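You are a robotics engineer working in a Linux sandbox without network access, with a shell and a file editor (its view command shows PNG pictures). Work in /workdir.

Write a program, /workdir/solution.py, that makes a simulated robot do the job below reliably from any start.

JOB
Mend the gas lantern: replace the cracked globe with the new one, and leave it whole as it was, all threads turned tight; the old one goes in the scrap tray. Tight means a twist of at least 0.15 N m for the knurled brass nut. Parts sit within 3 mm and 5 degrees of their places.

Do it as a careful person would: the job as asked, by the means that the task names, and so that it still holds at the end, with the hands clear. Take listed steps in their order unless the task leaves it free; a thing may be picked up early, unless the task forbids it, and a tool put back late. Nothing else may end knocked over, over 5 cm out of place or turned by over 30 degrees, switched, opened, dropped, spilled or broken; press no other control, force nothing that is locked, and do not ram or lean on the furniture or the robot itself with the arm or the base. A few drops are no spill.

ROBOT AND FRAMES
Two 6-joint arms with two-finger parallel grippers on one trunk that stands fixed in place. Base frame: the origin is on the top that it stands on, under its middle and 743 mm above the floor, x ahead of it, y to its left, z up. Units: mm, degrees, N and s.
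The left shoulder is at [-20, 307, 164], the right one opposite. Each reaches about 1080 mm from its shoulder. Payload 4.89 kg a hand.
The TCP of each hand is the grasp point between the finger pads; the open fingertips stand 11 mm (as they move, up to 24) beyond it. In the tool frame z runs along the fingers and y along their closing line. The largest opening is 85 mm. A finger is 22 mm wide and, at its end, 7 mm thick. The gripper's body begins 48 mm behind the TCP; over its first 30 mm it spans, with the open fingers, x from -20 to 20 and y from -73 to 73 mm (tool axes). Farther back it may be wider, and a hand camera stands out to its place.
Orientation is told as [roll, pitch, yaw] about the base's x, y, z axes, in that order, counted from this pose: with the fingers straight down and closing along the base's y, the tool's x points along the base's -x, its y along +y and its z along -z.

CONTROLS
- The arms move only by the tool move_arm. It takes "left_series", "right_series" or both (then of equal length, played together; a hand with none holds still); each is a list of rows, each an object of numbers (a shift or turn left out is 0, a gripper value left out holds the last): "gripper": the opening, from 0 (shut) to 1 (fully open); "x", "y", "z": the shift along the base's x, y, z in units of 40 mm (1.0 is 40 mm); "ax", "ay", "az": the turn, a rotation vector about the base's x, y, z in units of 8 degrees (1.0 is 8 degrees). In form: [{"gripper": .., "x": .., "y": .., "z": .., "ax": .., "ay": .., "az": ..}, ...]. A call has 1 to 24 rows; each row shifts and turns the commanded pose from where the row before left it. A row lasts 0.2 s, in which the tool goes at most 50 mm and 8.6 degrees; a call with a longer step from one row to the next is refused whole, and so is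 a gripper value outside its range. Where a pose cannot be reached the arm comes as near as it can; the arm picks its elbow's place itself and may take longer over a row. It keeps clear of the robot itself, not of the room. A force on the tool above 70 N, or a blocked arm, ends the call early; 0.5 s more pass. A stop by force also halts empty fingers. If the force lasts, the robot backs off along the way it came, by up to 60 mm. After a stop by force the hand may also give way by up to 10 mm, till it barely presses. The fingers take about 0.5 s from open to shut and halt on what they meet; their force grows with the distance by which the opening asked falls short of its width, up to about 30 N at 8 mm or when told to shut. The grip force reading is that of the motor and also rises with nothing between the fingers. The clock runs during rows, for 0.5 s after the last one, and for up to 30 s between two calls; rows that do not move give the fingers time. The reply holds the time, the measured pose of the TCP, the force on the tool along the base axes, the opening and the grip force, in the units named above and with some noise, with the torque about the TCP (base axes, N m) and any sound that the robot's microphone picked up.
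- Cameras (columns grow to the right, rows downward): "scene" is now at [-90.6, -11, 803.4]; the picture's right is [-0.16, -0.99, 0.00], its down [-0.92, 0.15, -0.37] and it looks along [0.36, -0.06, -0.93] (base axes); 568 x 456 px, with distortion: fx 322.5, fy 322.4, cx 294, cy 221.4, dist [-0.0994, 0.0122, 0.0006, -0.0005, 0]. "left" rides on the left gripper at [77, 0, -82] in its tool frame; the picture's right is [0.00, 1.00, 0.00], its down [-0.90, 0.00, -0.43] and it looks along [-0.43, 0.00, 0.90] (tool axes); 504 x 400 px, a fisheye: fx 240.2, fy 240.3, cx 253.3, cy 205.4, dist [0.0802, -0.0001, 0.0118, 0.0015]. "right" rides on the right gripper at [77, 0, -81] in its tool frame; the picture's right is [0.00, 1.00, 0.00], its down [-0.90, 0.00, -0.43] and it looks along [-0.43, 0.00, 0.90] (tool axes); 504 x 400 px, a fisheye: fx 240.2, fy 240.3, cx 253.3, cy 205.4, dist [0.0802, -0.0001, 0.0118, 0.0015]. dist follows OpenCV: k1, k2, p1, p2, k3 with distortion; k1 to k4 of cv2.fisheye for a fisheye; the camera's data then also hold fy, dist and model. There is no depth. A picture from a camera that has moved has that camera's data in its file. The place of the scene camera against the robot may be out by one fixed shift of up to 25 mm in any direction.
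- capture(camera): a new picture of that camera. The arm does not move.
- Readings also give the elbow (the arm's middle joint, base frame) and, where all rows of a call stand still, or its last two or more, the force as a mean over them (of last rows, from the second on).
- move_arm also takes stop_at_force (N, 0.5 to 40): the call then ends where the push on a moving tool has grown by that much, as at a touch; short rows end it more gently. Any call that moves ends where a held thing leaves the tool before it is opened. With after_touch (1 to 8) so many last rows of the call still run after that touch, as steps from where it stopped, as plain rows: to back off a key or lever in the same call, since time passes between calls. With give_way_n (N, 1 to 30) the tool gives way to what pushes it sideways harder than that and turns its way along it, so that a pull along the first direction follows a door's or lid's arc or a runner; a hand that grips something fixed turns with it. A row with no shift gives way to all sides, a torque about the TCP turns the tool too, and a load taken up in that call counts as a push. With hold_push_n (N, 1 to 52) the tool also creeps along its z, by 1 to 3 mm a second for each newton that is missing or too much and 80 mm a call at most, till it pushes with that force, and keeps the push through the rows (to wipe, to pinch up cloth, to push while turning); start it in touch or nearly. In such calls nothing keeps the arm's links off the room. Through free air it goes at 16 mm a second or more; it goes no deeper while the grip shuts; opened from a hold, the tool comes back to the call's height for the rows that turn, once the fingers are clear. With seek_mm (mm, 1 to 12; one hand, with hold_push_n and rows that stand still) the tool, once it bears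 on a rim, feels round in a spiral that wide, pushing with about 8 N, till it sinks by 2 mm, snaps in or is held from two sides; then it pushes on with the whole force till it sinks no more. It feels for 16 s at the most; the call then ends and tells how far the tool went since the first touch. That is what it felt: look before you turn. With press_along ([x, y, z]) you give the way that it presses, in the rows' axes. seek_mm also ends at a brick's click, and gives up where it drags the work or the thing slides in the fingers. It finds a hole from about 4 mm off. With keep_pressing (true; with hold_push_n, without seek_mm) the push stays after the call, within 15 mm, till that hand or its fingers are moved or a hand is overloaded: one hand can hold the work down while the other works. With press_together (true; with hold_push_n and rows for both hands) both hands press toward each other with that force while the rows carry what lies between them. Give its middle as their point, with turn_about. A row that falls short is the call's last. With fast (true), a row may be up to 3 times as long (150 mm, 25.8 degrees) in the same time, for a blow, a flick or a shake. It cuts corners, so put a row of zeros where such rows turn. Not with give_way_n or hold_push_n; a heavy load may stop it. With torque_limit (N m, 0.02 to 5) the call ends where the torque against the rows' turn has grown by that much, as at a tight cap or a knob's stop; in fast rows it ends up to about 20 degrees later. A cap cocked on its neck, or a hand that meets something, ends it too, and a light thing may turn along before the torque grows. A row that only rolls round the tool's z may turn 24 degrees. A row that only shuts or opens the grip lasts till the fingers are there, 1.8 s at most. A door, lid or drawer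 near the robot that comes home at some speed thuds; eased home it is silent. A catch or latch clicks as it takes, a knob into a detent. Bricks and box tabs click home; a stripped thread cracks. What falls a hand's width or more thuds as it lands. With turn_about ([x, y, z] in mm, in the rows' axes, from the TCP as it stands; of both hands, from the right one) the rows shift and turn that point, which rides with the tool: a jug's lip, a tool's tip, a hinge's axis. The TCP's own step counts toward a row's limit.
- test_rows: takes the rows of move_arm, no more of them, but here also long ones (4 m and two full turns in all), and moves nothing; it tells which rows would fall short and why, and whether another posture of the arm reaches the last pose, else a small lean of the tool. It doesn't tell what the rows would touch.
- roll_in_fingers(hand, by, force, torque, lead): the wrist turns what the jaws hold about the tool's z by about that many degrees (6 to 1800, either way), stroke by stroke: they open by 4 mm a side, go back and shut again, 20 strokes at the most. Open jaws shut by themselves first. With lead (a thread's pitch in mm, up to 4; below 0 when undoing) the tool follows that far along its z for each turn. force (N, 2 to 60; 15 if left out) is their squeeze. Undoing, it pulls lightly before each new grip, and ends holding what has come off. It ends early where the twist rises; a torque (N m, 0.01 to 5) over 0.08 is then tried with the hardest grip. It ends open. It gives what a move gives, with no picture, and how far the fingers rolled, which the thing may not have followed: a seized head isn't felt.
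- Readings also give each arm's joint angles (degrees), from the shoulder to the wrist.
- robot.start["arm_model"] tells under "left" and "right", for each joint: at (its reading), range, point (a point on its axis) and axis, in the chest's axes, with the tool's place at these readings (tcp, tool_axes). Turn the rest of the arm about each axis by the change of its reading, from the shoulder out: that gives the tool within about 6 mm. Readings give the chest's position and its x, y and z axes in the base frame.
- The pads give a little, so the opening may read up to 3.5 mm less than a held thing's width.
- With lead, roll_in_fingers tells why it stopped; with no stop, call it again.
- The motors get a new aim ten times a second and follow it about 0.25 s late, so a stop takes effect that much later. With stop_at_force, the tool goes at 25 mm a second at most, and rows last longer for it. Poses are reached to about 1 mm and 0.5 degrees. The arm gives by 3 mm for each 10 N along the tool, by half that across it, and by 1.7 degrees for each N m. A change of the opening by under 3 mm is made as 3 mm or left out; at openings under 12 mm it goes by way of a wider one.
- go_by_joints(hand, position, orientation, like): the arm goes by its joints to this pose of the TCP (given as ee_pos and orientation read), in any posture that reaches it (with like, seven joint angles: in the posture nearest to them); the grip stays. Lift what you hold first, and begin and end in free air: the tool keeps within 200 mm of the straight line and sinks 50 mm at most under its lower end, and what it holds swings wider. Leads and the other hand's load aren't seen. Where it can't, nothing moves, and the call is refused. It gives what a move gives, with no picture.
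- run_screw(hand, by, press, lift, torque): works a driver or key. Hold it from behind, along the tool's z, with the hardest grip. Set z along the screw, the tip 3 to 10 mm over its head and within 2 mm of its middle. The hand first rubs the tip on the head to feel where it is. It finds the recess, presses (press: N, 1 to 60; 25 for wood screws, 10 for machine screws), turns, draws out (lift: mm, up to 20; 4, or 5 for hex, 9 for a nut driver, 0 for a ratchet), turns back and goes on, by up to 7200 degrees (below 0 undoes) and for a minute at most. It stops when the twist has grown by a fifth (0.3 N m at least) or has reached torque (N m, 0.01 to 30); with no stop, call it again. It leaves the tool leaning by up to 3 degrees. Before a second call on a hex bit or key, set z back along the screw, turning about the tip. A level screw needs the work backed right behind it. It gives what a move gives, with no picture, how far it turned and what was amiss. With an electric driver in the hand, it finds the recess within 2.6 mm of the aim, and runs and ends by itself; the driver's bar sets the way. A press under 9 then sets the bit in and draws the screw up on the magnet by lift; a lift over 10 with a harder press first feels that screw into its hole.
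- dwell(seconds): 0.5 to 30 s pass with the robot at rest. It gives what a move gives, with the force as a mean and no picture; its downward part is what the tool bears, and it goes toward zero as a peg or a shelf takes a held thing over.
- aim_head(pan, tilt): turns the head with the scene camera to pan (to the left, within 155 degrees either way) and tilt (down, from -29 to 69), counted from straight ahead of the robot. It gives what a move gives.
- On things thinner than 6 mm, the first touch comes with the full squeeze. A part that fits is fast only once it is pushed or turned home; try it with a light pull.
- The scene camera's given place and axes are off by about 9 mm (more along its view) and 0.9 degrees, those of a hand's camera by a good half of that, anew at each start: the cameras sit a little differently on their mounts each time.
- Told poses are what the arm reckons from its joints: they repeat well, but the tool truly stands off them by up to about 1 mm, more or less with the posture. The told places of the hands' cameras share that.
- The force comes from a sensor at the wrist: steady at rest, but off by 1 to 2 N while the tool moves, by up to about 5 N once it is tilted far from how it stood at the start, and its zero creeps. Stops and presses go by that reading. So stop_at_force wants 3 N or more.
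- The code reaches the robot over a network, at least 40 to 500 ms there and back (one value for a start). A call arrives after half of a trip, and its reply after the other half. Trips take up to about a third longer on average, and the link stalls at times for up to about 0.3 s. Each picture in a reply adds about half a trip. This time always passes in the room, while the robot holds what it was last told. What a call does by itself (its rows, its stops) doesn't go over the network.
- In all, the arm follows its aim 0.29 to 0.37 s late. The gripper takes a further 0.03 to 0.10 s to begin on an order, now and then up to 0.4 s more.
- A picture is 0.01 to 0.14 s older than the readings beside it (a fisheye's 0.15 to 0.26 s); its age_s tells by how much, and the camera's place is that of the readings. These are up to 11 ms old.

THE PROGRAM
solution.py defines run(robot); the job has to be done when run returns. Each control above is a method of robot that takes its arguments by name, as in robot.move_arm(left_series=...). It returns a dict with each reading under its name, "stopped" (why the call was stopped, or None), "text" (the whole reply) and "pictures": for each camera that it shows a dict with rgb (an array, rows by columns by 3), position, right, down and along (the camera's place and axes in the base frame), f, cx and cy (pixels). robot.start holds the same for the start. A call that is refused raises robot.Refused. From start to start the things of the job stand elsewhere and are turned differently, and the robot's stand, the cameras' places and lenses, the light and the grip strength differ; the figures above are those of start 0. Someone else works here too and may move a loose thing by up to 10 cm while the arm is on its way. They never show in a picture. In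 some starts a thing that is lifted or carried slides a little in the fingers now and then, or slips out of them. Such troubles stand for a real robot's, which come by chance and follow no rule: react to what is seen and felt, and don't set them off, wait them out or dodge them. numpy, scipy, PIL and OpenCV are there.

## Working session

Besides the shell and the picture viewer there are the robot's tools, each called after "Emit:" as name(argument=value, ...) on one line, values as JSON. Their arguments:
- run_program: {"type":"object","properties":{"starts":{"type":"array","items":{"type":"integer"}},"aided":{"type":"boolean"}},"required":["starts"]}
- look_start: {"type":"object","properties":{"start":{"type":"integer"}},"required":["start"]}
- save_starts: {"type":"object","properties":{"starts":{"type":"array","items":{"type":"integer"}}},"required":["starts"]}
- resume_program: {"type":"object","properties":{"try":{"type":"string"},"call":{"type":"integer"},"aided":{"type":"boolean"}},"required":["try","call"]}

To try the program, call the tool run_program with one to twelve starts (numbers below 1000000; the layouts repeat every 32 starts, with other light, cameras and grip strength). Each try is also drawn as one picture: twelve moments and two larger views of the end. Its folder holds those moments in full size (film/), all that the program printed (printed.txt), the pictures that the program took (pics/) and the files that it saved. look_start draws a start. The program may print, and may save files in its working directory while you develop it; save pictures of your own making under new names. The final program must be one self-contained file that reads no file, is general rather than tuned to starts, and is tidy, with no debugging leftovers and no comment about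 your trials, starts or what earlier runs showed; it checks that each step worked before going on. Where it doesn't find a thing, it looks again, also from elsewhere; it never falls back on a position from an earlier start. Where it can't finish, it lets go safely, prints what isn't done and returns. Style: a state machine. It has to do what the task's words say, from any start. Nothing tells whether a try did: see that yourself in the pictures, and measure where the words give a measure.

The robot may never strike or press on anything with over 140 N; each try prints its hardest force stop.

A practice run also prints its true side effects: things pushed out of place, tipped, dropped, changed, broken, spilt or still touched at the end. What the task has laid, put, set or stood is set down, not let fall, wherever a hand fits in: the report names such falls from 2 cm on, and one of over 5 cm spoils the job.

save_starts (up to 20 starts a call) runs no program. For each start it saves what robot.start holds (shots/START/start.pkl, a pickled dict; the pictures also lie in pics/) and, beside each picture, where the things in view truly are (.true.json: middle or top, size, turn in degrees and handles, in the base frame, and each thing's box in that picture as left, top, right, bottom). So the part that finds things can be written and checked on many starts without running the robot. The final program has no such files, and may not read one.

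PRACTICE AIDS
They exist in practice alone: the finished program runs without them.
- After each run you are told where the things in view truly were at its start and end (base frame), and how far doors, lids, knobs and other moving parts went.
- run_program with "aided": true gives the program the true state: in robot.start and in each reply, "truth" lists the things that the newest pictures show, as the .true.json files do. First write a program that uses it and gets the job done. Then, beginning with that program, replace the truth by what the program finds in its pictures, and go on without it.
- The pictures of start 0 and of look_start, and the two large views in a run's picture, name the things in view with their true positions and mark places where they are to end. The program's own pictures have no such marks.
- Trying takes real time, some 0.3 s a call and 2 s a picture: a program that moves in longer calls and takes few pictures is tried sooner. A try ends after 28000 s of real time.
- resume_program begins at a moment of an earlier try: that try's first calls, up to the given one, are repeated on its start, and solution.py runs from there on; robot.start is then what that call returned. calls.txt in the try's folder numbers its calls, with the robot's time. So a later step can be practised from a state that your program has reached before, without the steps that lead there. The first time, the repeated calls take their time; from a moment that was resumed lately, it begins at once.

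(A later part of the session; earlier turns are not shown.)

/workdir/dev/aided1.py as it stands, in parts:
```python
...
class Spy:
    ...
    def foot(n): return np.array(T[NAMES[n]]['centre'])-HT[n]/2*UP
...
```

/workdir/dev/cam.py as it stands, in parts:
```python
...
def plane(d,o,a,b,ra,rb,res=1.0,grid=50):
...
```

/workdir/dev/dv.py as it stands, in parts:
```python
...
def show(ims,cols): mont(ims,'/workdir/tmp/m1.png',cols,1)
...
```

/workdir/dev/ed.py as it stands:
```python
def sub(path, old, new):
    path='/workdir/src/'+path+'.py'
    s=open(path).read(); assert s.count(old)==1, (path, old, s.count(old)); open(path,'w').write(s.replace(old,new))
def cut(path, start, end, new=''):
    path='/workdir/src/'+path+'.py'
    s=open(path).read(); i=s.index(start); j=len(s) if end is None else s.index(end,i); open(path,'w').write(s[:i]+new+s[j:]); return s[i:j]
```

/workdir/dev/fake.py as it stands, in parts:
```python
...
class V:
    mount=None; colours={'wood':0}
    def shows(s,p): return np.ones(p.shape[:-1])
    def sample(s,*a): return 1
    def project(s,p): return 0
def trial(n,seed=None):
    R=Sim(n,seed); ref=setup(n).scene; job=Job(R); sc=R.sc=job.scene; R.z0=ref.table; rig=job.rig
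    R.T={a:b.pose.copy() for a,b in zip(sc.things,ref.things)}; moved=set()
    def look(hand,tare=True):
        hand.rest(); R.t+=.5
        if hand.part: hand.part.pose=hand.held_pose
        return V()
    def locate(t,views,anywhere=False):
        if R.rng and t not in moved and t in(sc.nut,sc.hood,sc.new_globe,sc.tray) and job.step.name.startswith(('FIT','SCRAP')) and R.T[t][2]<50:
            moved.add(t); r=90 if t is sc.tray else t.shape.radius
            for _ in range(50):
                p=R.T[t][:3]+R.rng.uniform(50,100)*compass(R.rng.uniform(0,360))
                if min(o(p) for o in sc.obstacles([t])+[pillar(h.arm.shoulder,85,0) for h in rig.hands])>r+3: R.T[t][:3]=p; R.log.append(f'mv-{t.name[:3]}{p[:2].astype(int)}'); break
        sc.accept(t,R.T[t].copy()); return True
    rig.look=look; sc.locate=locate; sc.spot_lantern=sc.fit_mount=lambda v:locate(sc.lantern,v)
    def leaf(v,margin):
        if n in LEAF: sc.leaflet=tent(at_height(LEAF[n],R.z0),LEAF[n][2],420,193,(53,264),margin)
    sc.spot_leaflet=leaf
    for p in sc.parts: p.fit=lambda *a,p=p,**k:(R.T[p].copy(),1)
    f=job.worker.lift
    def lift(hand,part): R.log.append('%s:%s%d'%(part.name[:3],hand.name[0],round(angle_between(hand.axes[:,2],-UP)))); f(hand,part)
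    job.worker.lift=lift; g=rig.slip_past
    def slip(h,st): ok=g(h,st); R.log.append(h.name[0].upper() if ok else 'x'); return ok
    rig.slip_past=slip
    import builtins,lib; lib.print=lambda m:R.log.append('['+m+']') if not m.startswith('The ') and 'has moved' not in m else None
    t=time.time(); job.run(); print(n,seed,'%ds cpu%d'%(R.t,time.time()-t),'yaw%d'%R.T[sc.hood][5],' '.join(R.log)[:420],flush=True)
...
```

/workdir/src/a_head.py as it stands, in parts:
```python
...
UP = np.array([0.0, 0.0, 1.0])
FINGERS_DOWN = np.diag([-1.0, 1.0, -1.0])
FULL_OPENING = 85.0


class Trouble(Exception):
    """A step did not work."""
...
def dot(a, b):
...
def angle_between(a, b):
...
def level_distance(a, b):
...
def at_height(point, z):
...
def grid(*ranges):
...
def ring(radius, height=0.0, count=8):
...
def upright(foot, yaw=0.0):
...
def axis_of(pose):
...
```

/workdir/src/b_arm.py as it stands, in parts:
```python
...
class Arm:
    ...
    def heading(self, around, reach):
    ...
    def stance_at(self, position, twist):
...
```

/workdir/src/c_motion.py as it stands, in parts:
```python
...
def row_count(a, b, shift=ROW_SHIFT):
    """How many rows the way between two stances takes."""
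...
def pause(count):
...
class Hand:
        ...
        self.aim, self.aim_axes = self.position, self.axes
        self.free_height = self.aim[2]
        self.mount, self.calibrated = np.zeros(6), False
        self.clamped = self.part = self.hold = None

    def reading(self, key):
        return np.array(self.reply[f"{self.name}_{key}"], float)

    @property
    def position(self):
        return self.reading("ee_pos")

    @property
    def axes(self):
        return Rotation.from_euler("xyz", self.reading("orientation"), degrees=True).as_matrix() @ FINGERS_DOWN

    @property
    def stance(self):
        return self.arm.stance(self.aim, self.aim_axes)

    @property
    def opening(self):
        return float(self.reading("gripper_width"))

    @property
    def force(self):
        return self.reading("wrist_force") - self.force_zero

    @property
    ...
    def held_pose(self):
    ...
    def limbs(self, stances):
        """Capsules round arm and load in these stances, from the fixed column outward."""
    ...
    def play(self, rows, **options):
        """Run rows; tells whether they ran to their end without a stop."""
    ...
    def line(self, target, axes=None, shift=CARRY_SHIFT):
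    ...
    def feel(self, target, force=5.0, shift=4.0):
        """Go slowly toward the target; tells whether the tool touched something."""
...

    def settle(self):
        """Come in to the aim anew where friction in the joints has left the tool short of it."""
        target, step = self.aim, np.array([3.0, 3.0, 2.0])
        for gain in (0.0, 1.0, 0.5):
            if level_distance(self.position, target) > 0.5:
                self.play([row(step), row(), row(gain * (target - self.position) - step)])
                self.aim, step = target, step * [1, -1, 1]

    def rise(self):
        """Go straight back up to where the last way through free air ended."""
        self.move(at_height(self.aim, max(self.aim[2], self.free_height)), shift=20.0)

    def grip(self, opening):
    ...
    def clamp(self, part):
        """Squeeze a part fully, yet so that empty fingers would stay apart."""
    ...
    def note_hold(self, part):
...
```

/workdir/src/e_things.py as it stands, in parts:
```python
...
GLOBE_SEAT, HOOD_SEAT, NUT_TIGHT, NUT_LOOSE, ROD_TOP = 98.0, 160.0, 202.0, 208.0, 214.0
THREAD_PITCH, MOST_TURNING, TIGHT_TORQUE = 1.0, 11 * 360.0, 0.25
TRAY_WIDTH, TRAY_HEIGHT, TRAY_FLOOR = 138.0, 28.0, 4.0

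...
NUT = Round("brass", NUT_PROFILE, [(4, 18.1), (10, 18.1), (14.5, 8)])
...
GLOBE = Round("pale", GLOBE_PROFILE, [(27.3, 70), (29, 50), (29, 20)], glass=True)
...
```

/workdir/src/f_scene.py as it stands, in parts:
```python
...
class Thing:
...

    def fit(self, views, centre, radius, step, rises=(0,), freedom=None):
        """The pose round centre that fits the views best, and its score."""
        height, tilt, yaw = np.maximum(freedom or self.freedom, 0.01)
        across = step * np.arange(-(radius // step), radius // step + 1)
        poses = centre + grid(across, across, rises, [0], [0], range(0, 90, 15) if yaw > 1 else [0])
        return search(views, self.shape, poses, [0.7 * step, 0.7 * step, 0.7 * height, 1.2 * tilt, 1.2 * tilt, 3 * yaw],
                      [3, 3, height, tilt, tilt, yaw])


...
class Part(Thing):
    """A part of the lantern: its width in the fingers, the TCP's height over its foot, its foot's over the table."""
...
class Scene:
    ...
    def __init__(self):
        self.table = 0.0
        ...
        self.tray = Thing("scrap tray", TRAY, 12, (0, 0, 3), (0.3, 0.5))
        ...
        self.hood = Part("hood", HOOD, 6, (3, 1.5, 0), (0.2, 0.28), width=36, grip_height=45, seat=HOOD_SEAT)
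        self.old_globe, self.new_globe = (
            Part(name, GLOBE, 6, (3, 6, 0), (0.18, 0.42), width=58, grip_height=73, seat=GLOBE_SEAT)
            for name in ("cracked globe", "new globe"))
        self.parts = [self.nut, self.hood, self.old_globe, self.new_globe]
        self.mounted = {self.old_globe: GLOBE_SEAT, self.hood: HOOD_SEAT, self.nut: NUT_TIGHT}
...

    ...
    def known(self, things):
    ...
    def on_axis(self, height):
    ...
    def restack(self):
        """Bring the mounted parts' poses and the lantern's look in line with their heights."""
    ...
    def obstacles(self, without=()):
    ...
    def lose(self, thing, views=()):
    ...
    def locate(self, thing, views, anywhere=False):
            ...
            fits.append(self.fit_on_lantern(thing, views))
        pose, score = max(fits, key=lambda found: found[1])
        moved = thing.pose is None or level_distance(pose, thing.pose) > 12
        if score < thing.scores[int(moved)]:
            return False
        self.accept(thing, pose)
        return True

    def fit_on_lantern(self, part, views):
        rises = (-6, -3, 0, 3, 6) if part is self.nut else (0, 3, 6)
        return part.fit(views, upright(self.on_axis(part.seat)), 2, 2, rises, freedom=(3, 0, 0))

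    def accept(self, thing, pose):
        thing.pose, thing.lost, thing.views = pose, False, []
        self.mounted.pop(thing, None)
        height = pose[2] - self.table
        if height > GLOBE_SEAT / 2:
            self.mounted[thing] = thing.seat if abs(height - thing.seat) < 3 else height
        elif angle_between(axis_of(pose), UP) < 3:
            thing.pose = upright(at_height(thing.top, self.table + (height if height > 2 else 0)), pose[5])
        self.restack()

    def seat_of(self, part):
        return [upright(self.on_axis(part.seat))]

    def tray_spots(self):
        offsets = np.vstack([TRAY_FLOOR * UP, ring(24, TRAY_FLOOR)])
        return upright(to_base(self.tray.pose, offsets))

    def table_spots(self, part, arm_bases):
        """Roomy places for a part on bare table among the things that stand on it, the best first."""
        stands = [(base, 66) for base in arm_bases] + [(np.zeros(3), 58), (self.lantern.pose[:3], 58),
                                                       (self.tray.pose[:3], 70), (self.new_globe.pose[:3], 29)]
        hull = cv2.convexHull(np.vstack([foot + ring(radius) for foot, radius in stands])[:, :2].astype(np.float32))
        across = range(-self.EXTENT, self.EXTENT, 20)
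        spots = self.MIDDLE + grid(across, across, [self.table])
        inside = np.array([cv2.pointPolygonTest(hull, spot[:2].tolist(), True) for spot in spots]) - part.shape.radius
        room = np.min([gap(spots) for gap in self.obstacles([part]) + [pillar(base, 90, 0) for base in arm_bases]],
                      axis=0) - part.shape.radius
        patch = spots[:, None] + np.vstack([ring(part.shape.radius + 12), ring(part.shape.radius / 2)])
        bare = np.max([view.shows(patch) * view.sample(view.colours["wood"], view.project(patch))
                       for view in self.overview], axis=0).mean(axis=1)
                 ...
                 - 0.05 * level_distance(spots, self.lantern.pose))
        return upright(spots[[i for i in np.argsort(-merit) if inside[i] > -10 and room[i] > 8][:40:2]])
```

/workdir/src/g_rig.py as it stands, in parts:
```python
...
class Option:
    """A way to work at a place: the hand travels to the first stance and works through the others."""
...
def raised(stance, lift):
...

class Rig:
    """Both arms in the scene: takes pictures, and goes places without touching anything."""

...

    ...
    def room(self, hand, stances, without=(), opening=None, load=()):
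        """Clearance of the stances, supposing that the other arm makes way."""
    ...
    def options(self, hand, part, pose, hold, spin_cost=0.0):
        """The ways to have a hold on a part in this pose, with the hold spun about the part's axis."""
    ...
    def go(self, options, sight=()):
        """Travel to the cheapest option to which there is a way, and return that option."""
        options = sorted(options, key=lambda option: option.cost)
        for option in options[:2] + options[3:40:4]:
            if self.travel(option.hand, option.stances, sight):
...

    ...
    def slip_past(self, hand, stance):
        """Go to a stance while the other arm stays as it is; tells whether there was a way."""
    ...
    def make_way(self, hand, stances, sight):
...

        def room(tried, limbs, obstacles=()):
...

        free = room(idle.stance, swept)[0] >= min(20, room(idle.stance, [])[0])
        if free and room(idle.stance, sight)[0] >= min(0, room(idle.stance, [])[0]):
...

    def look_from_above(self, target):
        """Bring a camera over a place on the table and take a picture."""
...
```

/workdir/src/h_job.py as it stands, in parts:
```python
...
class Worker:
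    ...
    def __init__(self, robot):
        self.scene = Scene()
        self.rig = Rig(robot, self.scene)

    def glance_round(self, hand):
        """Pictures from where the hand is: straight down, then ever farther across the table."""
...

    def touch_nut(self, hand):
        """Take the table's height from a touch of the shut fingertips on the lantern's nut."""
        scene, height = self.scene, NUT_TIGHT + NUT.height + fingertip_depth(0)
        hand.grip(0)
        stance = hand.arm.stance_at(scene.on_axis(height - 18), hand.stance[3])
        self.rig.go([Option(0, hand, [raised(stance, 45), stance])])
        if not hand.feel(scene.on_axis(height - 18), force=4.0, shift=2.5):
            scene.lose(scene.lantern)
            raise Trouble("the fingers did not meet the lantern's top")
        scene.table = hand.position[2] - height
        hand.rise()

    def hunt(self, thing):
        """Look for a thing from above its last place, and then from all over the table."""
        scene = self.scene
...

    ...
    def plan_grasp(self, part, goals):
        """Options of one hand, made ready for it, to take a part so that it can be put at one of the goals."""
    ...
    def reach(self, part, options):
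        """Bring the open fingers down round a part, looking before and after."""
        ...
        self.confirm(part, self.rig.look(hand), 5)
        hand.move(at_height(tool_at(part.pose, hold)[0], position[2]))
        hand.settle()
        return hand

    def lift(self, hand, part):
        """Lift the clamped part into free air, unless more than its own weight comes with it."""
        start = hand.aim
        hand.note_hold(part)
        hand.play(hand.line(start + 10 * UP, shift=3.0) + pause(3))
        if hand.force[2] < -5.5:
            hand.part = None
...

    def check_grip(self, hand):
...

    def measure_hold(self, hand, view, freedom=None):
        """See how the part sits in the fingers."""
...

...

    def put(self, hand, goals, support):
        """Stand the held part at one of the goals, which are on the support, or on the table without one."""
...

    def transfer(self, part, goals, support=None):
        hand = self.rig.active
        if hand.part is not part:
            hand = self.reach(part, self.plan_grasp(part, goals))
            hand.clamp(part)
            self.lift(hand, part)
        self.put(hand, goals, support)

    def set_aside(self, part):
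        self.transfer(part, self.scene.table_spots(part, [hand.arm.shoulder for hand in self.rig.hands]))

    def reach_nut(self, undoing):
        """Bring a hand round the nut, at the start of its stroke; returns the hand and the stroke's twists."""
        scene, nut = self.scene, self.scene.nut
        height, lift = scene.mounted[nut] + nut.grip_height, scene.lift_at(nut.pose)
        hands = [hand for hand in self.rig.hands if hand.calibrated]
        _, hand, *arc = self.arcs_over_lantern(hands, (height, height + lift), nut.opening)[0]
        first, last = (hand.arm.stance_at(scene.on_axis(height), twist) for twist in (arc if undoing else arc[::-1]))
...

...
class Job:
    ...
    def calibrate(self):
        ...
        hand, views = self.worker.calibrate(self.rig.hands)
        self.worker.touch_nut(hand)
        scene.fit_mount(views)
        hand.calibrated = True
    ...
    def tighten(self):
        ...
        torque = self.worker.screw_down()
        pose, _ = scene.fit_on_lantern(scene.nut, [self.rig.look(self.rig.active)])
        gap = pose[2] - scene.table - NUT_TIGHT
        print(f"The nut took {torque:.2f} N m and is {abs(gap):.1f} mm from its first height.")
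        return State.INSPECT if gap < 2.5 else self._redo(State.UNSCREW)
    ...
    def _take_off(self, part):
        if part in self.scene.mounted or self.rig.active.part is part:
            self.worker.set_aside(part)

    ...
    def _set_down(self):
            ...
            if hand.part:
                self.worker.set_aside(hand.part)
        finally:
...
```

```bash
cd /workdir/dev && python - <<'EOF'
from ed import *
cut('c_motion','    def settle(self):','    def rise(self):')
sub('e_things','TRAY_WIDTH, TRAY_HEIGHT, TRAY_FLOOR = 138.0, 28.0, 4.0','TRAY_WIDTH, TRAY_HEIGHT, TRAY_FLOOR, BOARD = 138.0, 28.0, 4.0, 6.0')
cut('f_scene','''    @property
    def top(self):''','    def fit(self','''    @property
    def top(self):
        return self.top_in(self.pose)

    def top_in(self, pose):
        return pose[:3] + self.shape.patches[:, 2].max() * axis_of(pose)

    def ranged(self, pose, view, point, normal):
        """A picture tells direction far better than distance: slide the top along the line of sight into a plane."""
        sight = self.top_in(pose) - view.place
        return pose + np.r_[sight * dot(point - self.top_in(pose), normal) / dot(sight, normal), 0, 0, 0]

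''')
cut('f_scene','        self.old_globe, self.new_globe = (','        self.parts =','''        self.old_globe, self.new_globe = (
            Part(name, GLOBE, 6, (3, tilt, 0), scores, width=58, grip_height=73, seat=GLOBE_SEAT)
            for name, tilt, scores in (("cracked globe", 0, (0.16, 0.3)), ("new globe", 6, (0.22, 0.42))))
''')
cut('f_scene','''        pose, score = max(fits, key''','    def seat_of','''        pose, score = max(fits, key=lambda found: found[1])
        moved = thing.pose is None or level_distance(thing.top_in(pose), thing.top) > 12
        if score < thing.scores[int(moved)]:
            return False
        thing.lost, thing.views = False, []
        self.mounted.pop(thing, None)
        height = pose[2] - self.table
        if height > GLOBE_SEAT / 2:
            self.mounted[thing] = thing.seat if abs(height - thing.seat) < 3.5 else height
        else:
            thing.pose = self.standing(thing, pose, views) if thing in self.parts else pose
        self.restack()
        return True

    def fit_on_lantern(self, part, views):
        pose, score = part.fit(views, upright(self.on_axis(part.seat)), 2, 2, (-3, 0, 3, 6), freedom=(3, 0, 0))
        if part is self.nut and len(views) == 1 and level_distance(views[0].place, pose) > 60:
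            pose = part.ranged(pose, views[0], self.on_axis(0), at_height(views[0].place - pose[:3], 0))
        return pose, score

    def standing(self, part, pose, views):
        """The pose near a fitted one in which the part stands: on the table, on a board, or leaning on its edge."""
        height, lean = pose[2] - self.table, angle_between(axis_of(pose), UP)
        if lean > 3.5:
            level = part.shape.radius * np.sin(np.radians(lean))
        else:
            pose = upright(part.top_in(pose) - part.shape.height * UP, pose[5])
            bare = self.bareness(at_height(pose, self.table) + ring(part.shape.radius + 8, count=24), views)
            level = BOARD if height > 2 + 4 * bare else 0.0
        level = level if abs(level - height) < BOARD else height
        return part.ranged(pose, views[-1], part.top_in(pose) + (level - height) * UP, UP)

    @staticmethod
    def bareness(points, views):
        """The share of bare wood among those of the points (along their last axis) that the views show."""
        shown = np.array([view.shows(points) for view in views])
        wood = shown * [view.sample(view.colours["wood"], view.project(points)) for view in views]
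        return wood.max(axis=0).sum(axis=-1) / (shown.max(axis=0).sum(axis=-1) + 1)

''')
cut('f_scene','        bare = np.max([view.shows(patch)','        return upright(spots','''        merit = (np.minimum(room, 60) + 0.5 * np.minimum(inside, 50) + 100 * self.bareness(patch, self.overview)
                 - 0.05 * level_distance(spots, self.lantern.pose))
''')
cut('g_rig','''        free = room(idle.stance, swept)''','    def look_from_above','''        own = room(idle.stance, [])[0]
        free = room(idle.stance, swept)[0] >= min(20, own)
        if free and room(idle.stance, sight)[0] >= min(0, own):
            return True
        headings, now = np.arange(-165, 166, 15), idle.arm.heading(*idle.stance[:2])
        berths = grid(headings, (220, 320, 450), (430, 560, 680), [idle.stance[3]], [0], [0])
        berths[:, 0] -= idle.arm.heading(0, berths[:, 1])
        passing = room(berths, hand.limbs(hand.stance), scene.obstacles()).reshape(len(headings), -1).max(axis=1)
        cut_off = [np.any(passing[(headings - now) * (headings - heading) < 0] < 0) for heading in headings]
        needed = room(berths, swept, scene.obstacles())
        costs = ([row_count(idle.stance, berth) for berth in berths] + 0.03 * berths[:, 1]
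                 - 0.5 * np.minimum(needed, 50) - 0.3 * np.minimum(room(berths, sight), 0)
                 + 100 * np.repeat(cut_off, len(berths) // len(headings)))
        for thing in scene.known(thing for thing in scene.things if thing not in scene.mounted):
            later = [hand.arm.stance_at(thing.top + rise * UP, twist) for rise in (20, 150) for twist in (-120, 0, 120)]
            costs -= 0.08 * np.clip(room(berths, hand.limbs(later)), -100, 30)
        best = [i for i in np.argsort(costs) if needed[i] > 10]
        return any(self.slip_past(idle, berths[i]) for i in sampled(best)) or free

''')
sub('g_rig','''        options = sorted(options, key=lambda option: option.cost)
        for option in options[:2] + options[3:40:4]:''','''        for option in sampled(sorted(options, key=lambda option: option.cost)):''')
sub('g_rig','''class Rig:''','''def sampled(ranking):
    """The head of a ranking and ever fewer of the rest, since neighbours tend to fail alike."""
    return [ranking[place] for place in (0, 1, 2, 4, 7, 11, 16, 23, 32, 45, 64) if place < len(ranking)]


class Rig:''')
cut('h_job','    def touch_nut','    def hunt','''    def touch_nut(self, hand):
        """The z of the top of the lantern's nut, by a touch of the shut fingertips."""
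        lowest = self.scene.nut.top + (TOUCH_DEPTH - 18) * UP
        hand.grip(0)
        stance = hand.arm.stance_at(lowest, hand.stance[3])
        self.rig.go([Option(0, hand, [raised(stance, 45), stance])])
        if not hand.feel(lowest, force=4.0, shift=2.5):
            self.scene.lose(self.scene.lantern)
            raise Trouble("the fingers did not meet the lantern's top")
        height = hand.position[2] - TOUCH_DEPTH
        hand.rise()
        return height

''')
sub('a_head','FULL_OPENING = 85.0\n','FULL_OPENING = 85.0\nTOUCH_DEPTH = 24.0\n')
sub('h_job','        self.worker.touch_nut(hand)\n','        scene.table = self.worker.touch_nut(hand) - NUT_TIGHT - NUT.height\n')
cut('h_job','        pose, _ = scene.fit_on_lantern(scene.nut','        print(f"The nut took','        gap = self.worker.touch_nut(self.rig.active) - scene.nut.top[2]\n')
sub('h_job','''position[2]))
        hand.settle()
''','''position[2]))
''')
sub('h_job','''        hand.settle()
        self.lower(hand, foot[2])''','''        self.lower(hand, foot[2], 3.0 if support is scene.lantern else 8.0)''')
sub('h_job','''        hand.note_hold(part)
        hand.play(hand.line(start''','''        hand.note_hold(part)
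        self.measure_hold(hand, self.rig.look(hand, tare=False), standing=True)
        hand.play(hand.line(start''')
cut('h_job','    def measure_hold','    def put(','''    def measure_hold(self, hand, view, standing=False, freedom=None):
        """See how the part sits in the fingers. While it stands its height is known; later it may slide down."""
        self.check_grip(hand)
        part = hand.part
        pose, score = part.fit([view], part.pose, 3, 3, (0,) if standing else range(-15, 7, 3), freedom)
        if score >= part.scores[0]:
            part.pose = part.ranged(pose, view, part.top, UP if standing else at_height(view.place - part.top, 0))
            hand.note_hold(part)

    def lower(self, hand, height, tolerance):
        """Feel the held part down till its foot stands at this height."""
        def gap():
            return hand.held_pose[2] - height

        for push in (0, 7, 7):
            if push:
                hand.play(pause(6), hold_push_n=push, press_along=[0, 0, -1])
            if not (gap() > 8 and hand.feel(hand.aim - (gap() - 6) * UP)
                    or hand.feel(hand.aim - (gap() + tolerance + 5) * UP, shift=2.0)):
                raise Trouble(f"the {hand.part.name} found nothing to stand on")
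            self.check_grip(hand)
            if gap() > tolerance - 1:
                self.measure_hold(hand, self.rig.look(hand, tare=False), freedom=(3, 0, 0))
            if gap() <= tolerance:
                return
        raise Trouble(f"the {hand.part.name} does not go down into its place")

''')
cut('h_job','    def transfer(','    def reach_nut','''    def transfer(self, part, goals, support=None):
        """Bring a part to one of the goals. A hold that has failed twice is given up for a fresh one."""
        hand = self.rig.active
        if hand.part is part and self.puts_tried >= 2:
            self.puts_tried = 0
            self.put(hand, self.spare_spots(part), None)
        if hand.part is not part:
            hand = self.reach(part, self.plan_grasp(part, goals))
            hand.clamp(part)
            self.lift(hand, part)
        self.puts_tried += 1
        self.put(hand, goals, support)

    def spare_spots(self, part):
        return self.scene.table_spots(part, [hand.arm.shoulder for hand in self.rig.hands])

''')
sub('h_job','''        self.rig = Rig(robot, self.scene)
''','''        self.rig = Rig(robot, self.scene)
        self.puts_tried = 0
''')
sub('h_job','''        start = hand.aim
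''','''        start, self.puts_tried = hand.aim, 0
''')
sub('h_job','self.worker.set_aside(part)','self.worker.transfer(part, self.worker.spare_spots(part))')
sub('h_job','self.worker.set_aside(hand.part)','self.worker.put(hand, self.worker.spare_spots(hand.part), None)')
s=open('fake.py').read()
s=s.replace("sc.accept(t,R.T[t].copy()); return True","""t.pose=R.T[t].copy(); t.lost=False; sc.mounted.pop(t,None)
        if t.pose[2]>50: sc.mounted[t]=t.seat
        sc.restack(); return True""").replace("    for p in sc.parts: p.fit=","    for p in sc.parts: p.ranged=lambda pose,*a:pose; p.fit=").replace('244.7','244.1')
open('fake.py','w').write(s)
EOF
export OMP_NUM_THREADS=1 OPENBLAS_NUM_THREADS=1; timeout 400 python fake.py - 0 1 13; ../build tail; nohup python fake.py - $(seq 2 31) > ../tmp/fake0.txt 2>&1 &
```

```text
1825 solution.pyTraceback (most recent call last):
  File "/workdir/dev/fake.py", line 72, in <module>
    for a in sys.argv[2:]: trial(int(a),None if sys.argv[1]=='-' else int(sys.argv[1])*100+int(a))
                           ~~~~~^^^^^^^^^^^^^^^^^^^^^^^^^^^^^^^^^^^^^^^^^^^^^^^^^^^^^^^^^^^^^^^^^^
  File "/workdir/dev/fake.py", line 70, in trial
    t=time.time(); job.run(); print(n,seed,'%ds cpu%d'%(R.t,time.time()-t),'yaw%d'%R.T[sc.hood][5],' '.join(R.log)[:420],flush=True)
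                   ~~~~~~~^^
  File "/workdir/src/h_job.py", line 337, in run
    state = getattr(self, state.name.lower())()
  File "/workdir/src/h_job.py", line 373, in unscrew
    self.worker.unscrew()
    ~~~~~~~~~~~~~~~~~~~^^
  File "/workdir/src/h_job.py", line 252, in unscrew
    self.lift(hand, nut)
    ~~~~~~~~~^^^^^^^^^^^
  File "/workdir/dev/fake.py", line 65, in lift
    def lift(hand,part): R.log.append('%s:%s%d'%(part.name[:3],hand.name[0],round(angle_between(hand.axes[:,2],-UP)))); f(hand,part)
                                                                                                                        ~^^^^^^^^^^^
  File "/workdir/src/h_job.py", line 137, in lift
    self.measure_hold(hand, self.rig.look(hand))
    ~~~~~~~~~~~~~~~~~^^^^^^^^^^^^^^^^^^^^^^^^^^^
  File "/workdir/src/h_job.py", line 149, in measure_hold
    part.pose = part.ranged(pose, view, part.top, UP if standing else at_height(view.place - part.top, 0))
                                                                                ^^^^^^^^^^
AttributeError: 'V' object has no attribute 'place'
```

```bash
cd /workdir/dev && sed -i "s/    mount=None; colours/    place=np.zeros(3); mount=None; colours/" fake.py; export OMP_NUM_THREADS=1 OPENBLAS_NUM_THREADS=1; timeout 400 python fake.py - 0 1 13 2>&1 | tail -5;  nohup python fake.py - $(seq 2 31) > ../tmp/fake0.txt 2>&1 &
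cd /workdir/dev; export OMP_NUM_THREADS=1 OPENBLAS_NUM_THREADS=1; (for n in $(seq 0 31); do timeout 200 python fake.py 1 $n || echo "$n TIMEOUT"; done > ../tmp/fake1.txt 2>&1 &)
```

```text
                                                                         ~~~~~~~~~~~~~^^^^^^^^^^^^^^^^^^^^^^
  File "/workdir/src/f_scene.py", line 217, in bareness
    wood = shown * [view.sample(view.colours["wood"], view.project(points)) for view in views]
           ~~~~~~^~~~~~~~~~~~~~~~~~~~~~~~~~~~~~~~~~~~~~~~~~~~~~~~~~~~~~~~~~~~~~~~~~~~~~~~~~~~~
ValueError: operands could not be broadcast together with shapes (6,2704,16) (6,) 
```

Emit:
run_program(starts=[13,19,21,22,23,24,25,26,28,29,30,31], aided=true)

```text
start 13: the program ran to its end; ended at 927 s after 500 calls; force stops 0; side effects: none; picture: runs/016_start13/film.png
truly, at the start (base frame, mm): gas lantern tank middle [193.0, -82.0, 103.0], turned 70.0 degrees; new globe middle [157.0, -292.0, 35.0], turned -145.0 degrees; lantern hood middle [193.0, -82.0, 177.0], turned 70.0 degrees; knurled brass nut middle [193.0, -82.0, 207.0], turned 70.0 degrees; cracked globe middle [193.0, -82.0, 129.0], turned 70.0 degrees; lantern scrap top [270.0, 262.0, 0.0], turned 95.0 degrees
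truly, at the end (base frame, mm): gas lantern tank middle [193.0, -83.0, 103.0], turned 71.0 degrees; new globe middle [192.0, -83.0, 129.0], turned -131.0 degrees; lantern hood middle [193.0, -83.0, 177.0], turned 72.0 degrees; knurled brass nut middle [193.0, -83.0, 207.0], turned 58.0 degrees; cracked globe middle [267.0, 258.0, 35.0], turned 102.0 degrees; lantern scrap top [270.0, 262.0, 0.0], turned 95.0 degrees; scrap tray middle [270.0, 262.0, 10.0], turned 95.0 degrees
Setback in trying to fit the new globe: the new globe does not sit in its place.
Setback in trying to fit the new globe: the new globe does not go down into its place.
Setback in trying to fit the new globe: the new globe does not go down into its place.
Setback in trying to fit the new globe: the new globe does not go down into its place.
Setback in trying to fit the new globe: the new globe does not go down into its place.
Setback in trying to fit the new globe: the new globe does not go down into its place.
The nut took 0.28 N m and is 0.2 mm from its first height.
The lantern is mended and the cracked globe is in the scrap tray.
r0 r0 r0 r23 r0 r0 r0 r0 926s

start 19: the program ran to its end; ended at 692 s after 336 calls; force stops 0; side effects: none; picture: runs/016_start19/film.png
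truly, at the start (base frame, mm): gas lantern tank middle [179.0, 11.0, 104.0], turned 117.0 degrees; new globe middle [286.0, -293.0, 37.0], turned -13.0 degrees; lantern hood middle [179.0, 11.0, 177.0], turned 117.0 degrees; knurled brass nut middle [179.0, 11.0, 207.0], turned 117.0 degrees; cracked globe middle [179.0, 11.0, 129.0], turned 117.0 degrees; lantern scrap top [169.0, 219.0, 0.0], turned 73.0 degrees
truly, at the end (base frame, mm): gas lantern tank middle [180.0, 12.0, 104.0], turned 114.0 degrees; new globe middle [180.0, 11.0, 129.0], turned 44.0 degrees; lantern hood middle [180.0, 11.0, 177.0], turned 114.0 degrees; knurled brass nut middle [180.0, 12.0, 207.0], turned 120.0 degrees; cracked globe middle [172.0, 221.0, 35.0], turned 147.0 degrees; lantern scrap top [169.0, 219.0, 0.0], turned 73.0 degrees; scrap tray middle [169.0, 219.0, 10.0], turned 73.0 degrees
The nut took 0.27 N m and is 0.2 mm from its first height.
The lantern is mended and the cracked globe is in the scrap tray.
l0 l0 l0 l0 l0 l0 692s

start 21: the program ran to its end; ended at 867 s after 431 calls; force stops 0; side effects: none; picture: runs/016_start21/film.png
truly, at the start (base frame, mm): gas lantern tank middle [189.0, -41.0, 101.0], turned 92.0 degrees; new globe middle [201.0, -264.0, 35.0], turned 101.0 degrees; lantern hood middle [189.0, -41.0, 175.0], turned 92.0 degrees; knurled brass nut middle [189.0, -41.0, 205.0], turned 92.0 degrees; cracked globe middle [189.0, -41.0, 127.0], turned 92.0 degrees; lantern scrap top [301.0, 210.0, -2.0], turned 79.0 degrees
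truly, at the end (base frame, mm): gas lantern tank middle [191.0, -43.0, 101.0], turned 89.0 degrees; new globe middle [114.0, 267.0, 29.0], turned 30.0 degrees; lantern hood middle [100.0, 140.0, 15.0], turned 117.0 degrees; knurled brass nut middle [81.0, -122.0, 3.0], turned 69.0 degrees; cracked globe middle [304.0, 210.0, 33.0], turned 55.0 degrees; lantern scrap top [301.0, 210.0, -2.0], turned 79.0 degrees; scrap tray middle [301.0, 210.0, 8.0], turned 79.0 degrees; lantern leaflet middle [-180.0, 131.0, 126.0], turned 78.0 degrees
Setback in trying to unscrew the nut: the nut has slipped out of the fingers.
Setback in trying to unscrew the nut: row 1 steps farther than a row can; nothing moved.
Setback in trying to fit the new globe: the right hand did not get where it was sent.
Setback in trying to fit the new globe: the new globe does not sit in its place.
Setback in trying to fit the new globe: the new globe does not go down into its place.
Setback in trying to fit the new globe: the new globe does not go down into its place.
Setback in trying to fit the new globe: the new globe does not go down into its place.
Setback in trying to fit the new globe: the new globe does not go down into its place.
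Setback in trying to fit the new globe: the new globe does not go down into its place.
Setback in trying to fit the new globe: the new globe does not go down into its place.
Setback in letting go: the new globe does not go down into its place.
Not done: fit the new globe; put the hood back; put the nut back; tighten the nut; check the finished work.
r0 r0 r0 r0 r0 r0 r0 867s

start 22: the program ran to its end; ended at 134 s after 80 calls; force stops 0; side effects: none; picture: runs/016_start22/film.png
truly, at the start (base frame, mm): gas lantern tank middle [184.0, 51.0, 98.0], turned 37.0 degrees; new globe middle [162.0, -259.0, 29.0], turned 12.0 degrees; lantern hood middle [184.0, 51.0, 172.0], turned 37.0 degrees; knurled brass nut middle [184.0, 51.0, 202.0], turned 37.0 degrees; cracked globe middle [184.0, 51.0, 124.0], turned 37.0 degrees; lantern scrap top [203.0, 289.0, -5.0], turned 92.0 degrees
truly, at the end (base frame, mm): gas lantern tank middle [184.0, 51.0, 98.0], turned 37.0 degrees; new globe middle [162.0, -259.0, 29.0], turned 12.0 degrees; lantern hood middle [184.0, 51.0, 172.0], turned 37.0 degrees; knurled brass nut middle [184.0, 51.0, 202.0], turned 37.0 degrees; cracked globe middle [184.0, 51.0, 124.0], turned 37.0 degrees; lantern scrap top [203.0, 289.0, -5.0], turned 92.0 degrees; scrap tray middle [203.0, 289.0, 5.0], turned 92.0 degrees; spare globe board middle [218.0, -200.0, -6.0], turned 93.0 degrees
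Setback in trying to find the scrap tray and the new globe: no hand can take the new globe to its place.
Setback in trying to find the scrap tray and the new globe: no hand can take the new globe to its place.
Setback in trying to find the scrap tray and the new globe: no hand can take the new globe to its place.
Setback in trying to find the scrap tray and the new globe: no hand can take the new globe to its place.
Setback in trying to find the scrap tray and the new globe: no hand can take the new globe to its place.
Setback in trying to find the scrap tray and the new globe: no hand can take the new globe to its place.
Setback in trying to find the scrap tray and the new globe: no hand can take the new globe to its place.
Setback in trying to find the scrap tray and the new globe: no hand can take the new globe to its place.
Not done: find the scrap tray and the new globe; unscrew the nut; set the nut aside; set the hood aside; put the cracked globe in the scrap tray; fit the new globe; put the hood back; put the nut back; tighten the nut; check the finished work.
134s

start 23: the program ran to its end; ended at 763 s after 365 calls; force stops 0; side effects: none; picture: runs/016_start23/film.png
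truly, at the start (base frame, mm): gas lantern tank middle [202.0, 45.0, 105.0], turned 59.0 degrees; new globe middle [174.0, -281.0, 39.0], turned -160.0 degrees; lantern hood middle [202.0, 45.0, 179.0], turned 59.0 degrees; knurled brass nut middle [202.0, 45.0, 209.0], turned 59.0 degrees; cracked globe middle [202.0, 45.0, 131.0], turned 59.0 degrees; lantern scrap top [216.0, 272.0, 2.0], turned 66.0 degrees
truly, at the end (base frame, mm): gas lantern tank middle [200.0, 45.0, 105.0], turned 60.0 degrees; new globe middle [201.0, 45.0, 131.0], turned 155.0 degrees; lantern hood middle [201.0, 45.0, 179.0], turned 60.0 degrees; knurled brass nut middle [200.0, 45.0, 209.0], turned -16.0 degrees; cracked globe middle [216.0, 275.0, 37.0], turned -150.0 degrees; lantern scrap top [216.0, 272.0, 2.0], turned 66.0 degrees; scrap tray middle [216.0, 272.0, 12.0], turned 66.0 degrees; lantern leaflet middle [-218.0, -40.0, 131.0], turned 95.0 degrees
The nut took 0.26 N m and is 1.2 mm from its first height.
The lantern is mended and the cracked globe is in the scrap tray.
l0 l0 l0 l0 l0 l0 763s

start 24: the program did not end by itself; ended at 91 s after 62 calls; force stops 0; side effects: none; picture: runs/016_start24/film.png
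truly, at the start (base frame, mm): gas lantern tank middle [188.0, 16.0, 98.0], turned 117.0 degrees; new globe middle [277.0, -260.0, 31.0], turned 156.0 degrees; lantern hood middle [188.0, 16.0, 171.0], turned 117.0 degrees; knurled brass nut middle [188.0, 16.0, 201.0], turned 117.0 degrees; cracked globe middle [188.0, 16.0, 123.0], turned 117.0 degrees; lantern scrap top [181.0, 288.0, -6.0], turned 99.0 degrees
truly, at the end (base frame, mm): gas lantern tank middle [188.0, 16.0, 98.0], turned 117.0 degrees; new globe middle [277.0, -260.0, 31.0], turned 156.0 degrees; lantern hood middle [188.0, 16.0, 171.0], turned 117.0 degrees; knurled brass nut middle [188.0, 16.0, 201.0], turned 117.0 degrees; cracked globe middle [188.0, 16.0, 123.0], turned 117.0 degrees; lantern scrap top [181.0, 288.0, -6.0], turned 99.0 degrees; scrap tray middle [181.0, 288.0, 4.0], turned 99.0 degrees; spare globe board middle [243.0, -277.0, -7.0], turned 98.0 degrees

start 25: the program ran to its end; ended at 741 s after 375 calls; force stops 0; side effects: none; picture: runs/016_start25/film.png
truly, at the start (base frame, mm): gas lantern tank middle [147.0, -85.0, 106.0], turned 81.0 degrees; new globe middle [267.0, -355.0, 40.0], turned -133.0 degrees; lantern hood middle [147.0, -85.0, 180.0], turned 81.0 degrees; knurled brass nut middle [147.0, -85.0, 210.0], turned 81.0 degrees; cracked globe middle [147.0, -85.0, 132.0], turned 81.0 degrees; lantern scrap top [153.0, 176.0, 3.0], turned 63.0 degrees
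truly, at the end (base frame, mm): gas lantern tank middle [148.0, -86.0, 106.0], turned 79.0 degrees; new globe middle [148.0, -87.0, 132.0], turned -136.0 degrees; lantern hood middle [148.0, -87.0, 180.0], turned 71.0 degrees; knurled brass nut middle [148.0, -86.0, 210.0], turned 177.0 degrees; cracked globe middle [157.0, 175.0, 38.0], turned 37.0 degrees; lantern scrap top [153.0, 176.0, 3.0], turned 63.0 degrees; scrap tray middle [153.0, 176.0, 13.0], turned 63.0 degrees
Setback in trying to put the hood back: the left hand did not get where it was sent.
Setback in trying to put the hood back: the hood has moved.
The nut took 0.28 N m and is 0.3 mm from its first height.
The lantern is mended and the cracked globe is in the scrap tray.
l0 l0 l0 l0 l0 l0 l0 740s

start 26: the program ran to its end; ended at 196 s after 107 calls; force stops 0; side effects: none; picture: runs/016_start26/film.png
truly, at the start (base frame, mm): gas lantern tank middle [203.0, -11.0, 98.0], turned 96.0 degrees; new globe middle [198.0, -297.0, 32.0], turned 82.0 degrees; lantern hood middle [203.0, -11.0, 172.0], turned 96.0 degrees; knurled brass nut middle [203.0, -11.0, 202.0], turned 96.0 degrees; cracked globe middle [203.0, -11.0, 124.0], turned 96.0 degrees; lantern scrap top [137.0, 259.0, -5.0], turned 101.0 degrees
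truly, at the end (base frame, mm): gas lantern tank middle [203.0, -11.0, 98.0], turned 96.0 degrees; new globe middle [198.0, -297.0, 32.0], turned 82.0 degrees; lantern hood middle [203.0, -11.0, 172.0], turned 96.0 degrees; knurled brass nut middle [203.0, -11.0, 202.0], turned 96.0 degrees; cracked globe middle [203.0, -11.0, 124.0], turned 96.0 degrees; lantern scrap top [137.0, 259.0, -5.0], turned 101.0 degrees; scrap tray middle [137.0, 259.0, 5.0], turned 101.0 degrees; spare globe board middle [248.0, -300.0, -6.0], turned 99.0 degrees
Setback in trying to find the scrap tray and the new globe: no hand can take the new globe to its place.
Setback in trying to find the scrap tray and the new globe: no hand can take the new globe to its place.
Setback in trying to find the scrap tray and the new globe: no hand can take the new globe to its place.
Setback in trying to find the scrap tray and the new globe: no hand can take the new globe to its place.
Setback in trying to find the scrap tray and the new globe: no hand can take the new globe to its place.
Setback in trying to find the scrap tray and the new globe: no hand can take the new globe to its place.
Setback in trying to find the scrap tray and the new globe: no hand can take the new globe to its place.
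Setback in trying to find the scrap tray and the new globe: no hand can take the new globe to its place.
Not done: find the scrap tray and the new globe; unscrew the nut; set the nut aside; set the hood aside; put the cracked globe in the scrap tray; fit the new globe; put the hood back; put the nut back; tighten the nut; check the finished work.
195s

start 28: the program ran to its end; ended at 587 s after 341 calls; force stops 0; side effects: none; picture: runs/016_start28/film.png
truly, at the start (base frame, mm): gas lantern tank middle [258.0, -78.0, 102.0], turned 147.0 degrees; new globe middle [219.0, -229.0, 34.0], turned -123.0 degrees; lantern hood middle [258.0, -78.0, 176.0], turned 147.0 degrees; knurled brass nut middle [258.0, -78.0, 206.0], turned 147.0 degrees; cracked globe middle [258.0, -78.0, 128.0], turned 147.0 degrees; lantern scrap top [216.0, 221.0, -1.0], turned 54.0 degrees
truly, at the end (base frame, mm): gas lantern tank middle [258.0, -79.0, 102.0], turned 145.0 degrees; new globe middle [259.0, -79.0, 128.0], turned -144.0 degrees; lantern hood middle [259.0, -79.0, 176.0], turned 141.0 degrees; knurled brass nut middle [258.0, -79.0, 206.0], turned 47.0 degrees; cracked globe middle [218.0, 219.0, 34.0], turned -124.0 degrees; lantern scrap top [216.0, 221.0, -1.0], turned 54.0 degrees; scrap tray middle [216.0, 221.0, 9.0], turned 54.0 degrees
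The nut took 0.30 N m and is 0.2 mm from its first height.
The lantern is mended and the cracked globe is in the scrap tray.
l0 l0 l0 l8 l0 l0 586s

start 29: the program ran to its end; ended at 733 s after 338 calls; force stops 0; side effects: none; picture: runs/016_start29/film.png
truly, at the start (base frame, mm): gas lantern tank middle [205.0, -5.0, 104.0], turned 62.0 degrees; new globe middle [157.0, -281.0, 35.0], turned -120.0 degrees; lantern hood middle [205.0, -5.0, 178.0], turned 62.0 degrees; knurled brass nut middle [205.0, -5.0, 208.0], turned 62.0 degrees; cracked globe middle [205.0, -5.0, 130.0], turned 62.0 degrees; lantern scrap top [213.0, 229.0, 1.0], turned 79.0 degrees
truly, at the end (base frame, mm): gas lantern tank middle [206.0, -5.0, 104.0], turned 60.0 degrees; new globe middle [206.0, -6.0, 130.0], turned -63.0 degrees; lantern hood middle [206.0, -5.0, 178.0], turned 63.0 degrees; knurled brass nut middle [206.0, -5.0, 208.0], turned 50.0 degrees; cracked globe middle [215.0, 230.0, 36.0], turned 141.0 degrees; lantern scrap top [213.0, 229.0, 1.0], turned 79.0 degrees; scrap tray middle [213.0, 229.0, 11.0], turned 79.0 degrees
The nut took 0.26 N m and is 0.2 mm from its first height.
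The lantern is mended and the cracked globe is in the scrap tray.
l0 l0 l0 l8 l0 l0 733s

start 30: the program ran to its end; ended at 144 s after 80 calls; force stops 0; side effects: none; picture: runs/016_start30/film.png
truly, at the start (base frame, mm): gas lantern tank middle [212.0, -107.0, 98.0], turned 156.0 degrees; new globe middle [228.0, -370.0, 32.0], turned 27.0 degrees; lantern hood middle [212.0, -107.0, 172.0], turned 156.0 degrees; knurled brass nut middle [212.0, -107.0, 202.0], turned 156.0 degrees; cracked globe middle [212.0, -107.0, 124.0], turned 156.0 degrees; lantern scrap top [165.0, 214.0, -5.0], turned 72.0 degrees
truly, at the end (base frame, mm): gas lantern tank middle [212.0, -107.0, 98.0], turned 156.0 degrees; new globe middle [228.0, -370.0, 32.0], turned 27.0 degrees; lantern hood middle [212.0, -107.0, 172.0], turned 156.0 degrees; knurled brass nut middle [212.0, -107.0, 202.0], turned 156.0 degrees; cracked globe middle [212.0, -107.0, 124.0], turned 156.0 degrees; lantern scrap top [165.0, 214.0, -5.0], turned 72.0 degrees; spare globe board middle [192.0, -333.0, -6.0], turned 110.0 degrees; scrap tray middle [165.0, 214.0, 5.0], turned 72.0 degrees
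Setback in trying to find the scrap tray and the new globe: no hand can take the new globe to its place.
Setback in trying to find the scrap tray and the new globe: no hand can take the new globe to its place.
Setback in trying to find the scrap tray and the new globe: no hand can take the new globe to its place.
Setback in trying to find the scrap tray and the new globe: no hand can take the new globe to its place.
Setback in trying to find the scrap tray and the new globe: no hand can take the new globe to its place.
Setback in trying to find the scrap tray and the new globe: no hand can take the new globe to its place.
Setback in trying to find the scrap tray and the new globe: no hand can take the new globe to its place.
Setback in trying to find the scrap tray and the new globe: no hand can take the new globe to its place.
Not done: find the scrap tray and the new globe; unscrew the nut; set the nut aside; set the hood aside; put the cracked globe in the scrap tray; fit the new globe; put the hood back; put the nut back; tighten the nut; check the finished work.
143s

start 31: the program ran to its end; ended at 978 s after 430 calls; force stops 0; side effects: none; picture: runs/016_start31/film.png
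truly, at the start (base frame, mm): gas lantern tank middle [179.0, 113.0, 102.0], turned 136.0 degrees; new globe middle [148.0, -214.0, 35.0], turned -169.0 degrees; lantern hood middle [179.0, 113.0, 176.0], turned 136.0 degrees; knurled brass nut middle [179.0, 113.0, 206.0], turned 136.0 degrees; cracked globe middle [179.0, 113.0, 128.0], turned 136.0 degrees; lantern scrap top [255.0, 313.0, -1.0], turned 79.0 degrees
truly, at the end (base frame, mm): gas lantern tank middle [176.0, 115.0, 102.0], turned 112.0 degrees; new globe middle [176.0, 114.0, 128.0], turned -148.0 degrees; lantern hood middle [176.0, 114.0, 176.0], turned 108.0 degrees; knurled brass nut middle [176.0, 115.0, 206.0], turned 134.0 degrees; cracked globe middle [255.0, 310.0, 34.0], turned 118.0 degrees; lantern scrap top [255.0, 313.0, -1.0], turned 79.0 degrees; scrap tray middle [255.0, 313.0, 9.0], turned 79.0 degrees
Setback in trying to put the hood back: there is no free way for the hand.
Setback in trying to put the hood back: there is no free way for the hand.
Setback in trying to tighten the nut: row 1 steps farther than a row can; nothing moved.
The nut took 0.28 N m and is 0.0 mm from its first height.
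The lantern is mended and the cracked globe is in the scrap tray.
l0 r0 r0 l12 r0 r0 977s
```

```bash
cd /workdir; sed -i "s/def sample(s,\*a): return 1/def sample(s,a,p): return np.ones(p.shape[:-1])/; s/def project(s,p): return 0/def project(s,p): return p/" dev/fake.py; grep -E "FIND_THINGS new_globe" runs/01[56]*/calls.log | sed 's/runs.01._start//; s/.calls.log:#//; s/FIT FIND_THINGS new_globe//'; tail -3 runs/016_start24/calls.log | cut -c1-200; cat runs/016_start24/printed.txt; ls runs/016_start24; grep -hE "MOUNT" runs/016*/calls.log | grep -v "table 0.0" | sed -E 's/.*\] \[([^]]*)\].*/\1/' | tr '\n' ';'
```

```text
17 62  r520 v10 0.66 0.6 1.4 -1.0 tilt 0.1 0
18 62  r520 v10 0.61 1.2 -0.8 1.5 tilt 2.0 0
9 62  r520 v10 0.25 -325.0 182.1 -9.7 tilt 19.9 0
9 69  r520 v1 0.58 -1.2 -2.2 -3.4 tilt 3.0 0
13 62  r520 v10 0.66 0.8 -0.6 -1.2 tilt 10.3 10
19 62  r520 v10 0.52 -0.5 0.1 -0.4 tilt 1.0 0
21 63  r520 v10 0.68 -1.5 1.1 -0.4 tilt 0.4 0
22 62  r520 v10 0.54 -168.9 278.2 -7.5 tilt 2.8 7
23 62  r520 v10 0.62 -1.0 0.5 1.0 tilt 2.2 0
25 64  r520 v10 0.56 -1.1 0.9 -0.4 tilt 0.8 0
26 62  r520 v10 0.51 -194.5 275.9 -7.3 tilt 9.6 0
28 62  r520 v10 0.67 0.8 -0.3 -0.0 tilt 8.4 8
29 62  r520 v10 0.57 -0.2 -0.8 1.0 tilt 10.1 8
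30 62  r520 v10 0.60 -224.8 350.0 -9.6 tilt 4.1 0
31 64  r520 v10 0.56 3.3 0.8 0.0 tilt 11.6 12
# 60 TRAVEL right True [  73.6  455.1  271.1 -120.     0.     0. ]
61 move_arm right_series stop_at_force=4.0 90.0 [188.2, 16.8, 234.4] [-0.1, 0.0, -63.7] [0.1, -0.1, 1.1] [0.01, 0.0, 0.01] 0.0 [] ["stopped in row 18 (right hand): the force on the tool changed by as 
62 move_arm right_series 91.1 [188.0, 16.6, 271.3] [-0.1, 0.0, -63.7] [-0.5, 0.2, -0.2] [-0.03, -0.09, -0.02] 0.0 [] []
calls.log
calls.txt
film
film.png
pics
printed.txt
solution.py
v002_LOOK_ROUND.pkl
v006_LOOK_ROUND.pkl
v010_LOOK_ROUND.pkl
v014_LOOK_ROUND.pkl
v018_LOOK_ROUND.pkl
v022_LOOK_ROUND.pkl
v026_LOOK_ROUND.pkl
v030_LOOK_ROUND.pkl
v037_CALIBRATE.pkl
v041_CALIBRATE.pkl
v045_CALIBRATE.pkl
v049_CALIBRATE.pkl
v053_CALIBRATE.pkl
v057_CALIBRATE.pkl
-0.1 -0.3 -0.3; 0.1  0.3 -0.3;-0.6 -0.3 -1.4; 0.5 -0.6 -0.6;-0.4 -0.2 -0.6;-0.2  0.1 -0.6;-0.7 -0.   0. ; 0.3  0.4 -0. ;-0.7  0.1  0. ;-0.2 -0.6 -0.4; 0.6 -0.1 -1. ; 0.1  0.3 -0.8;-0.1  0.3 -1.5;-0.1  0.3 -1.5;
```

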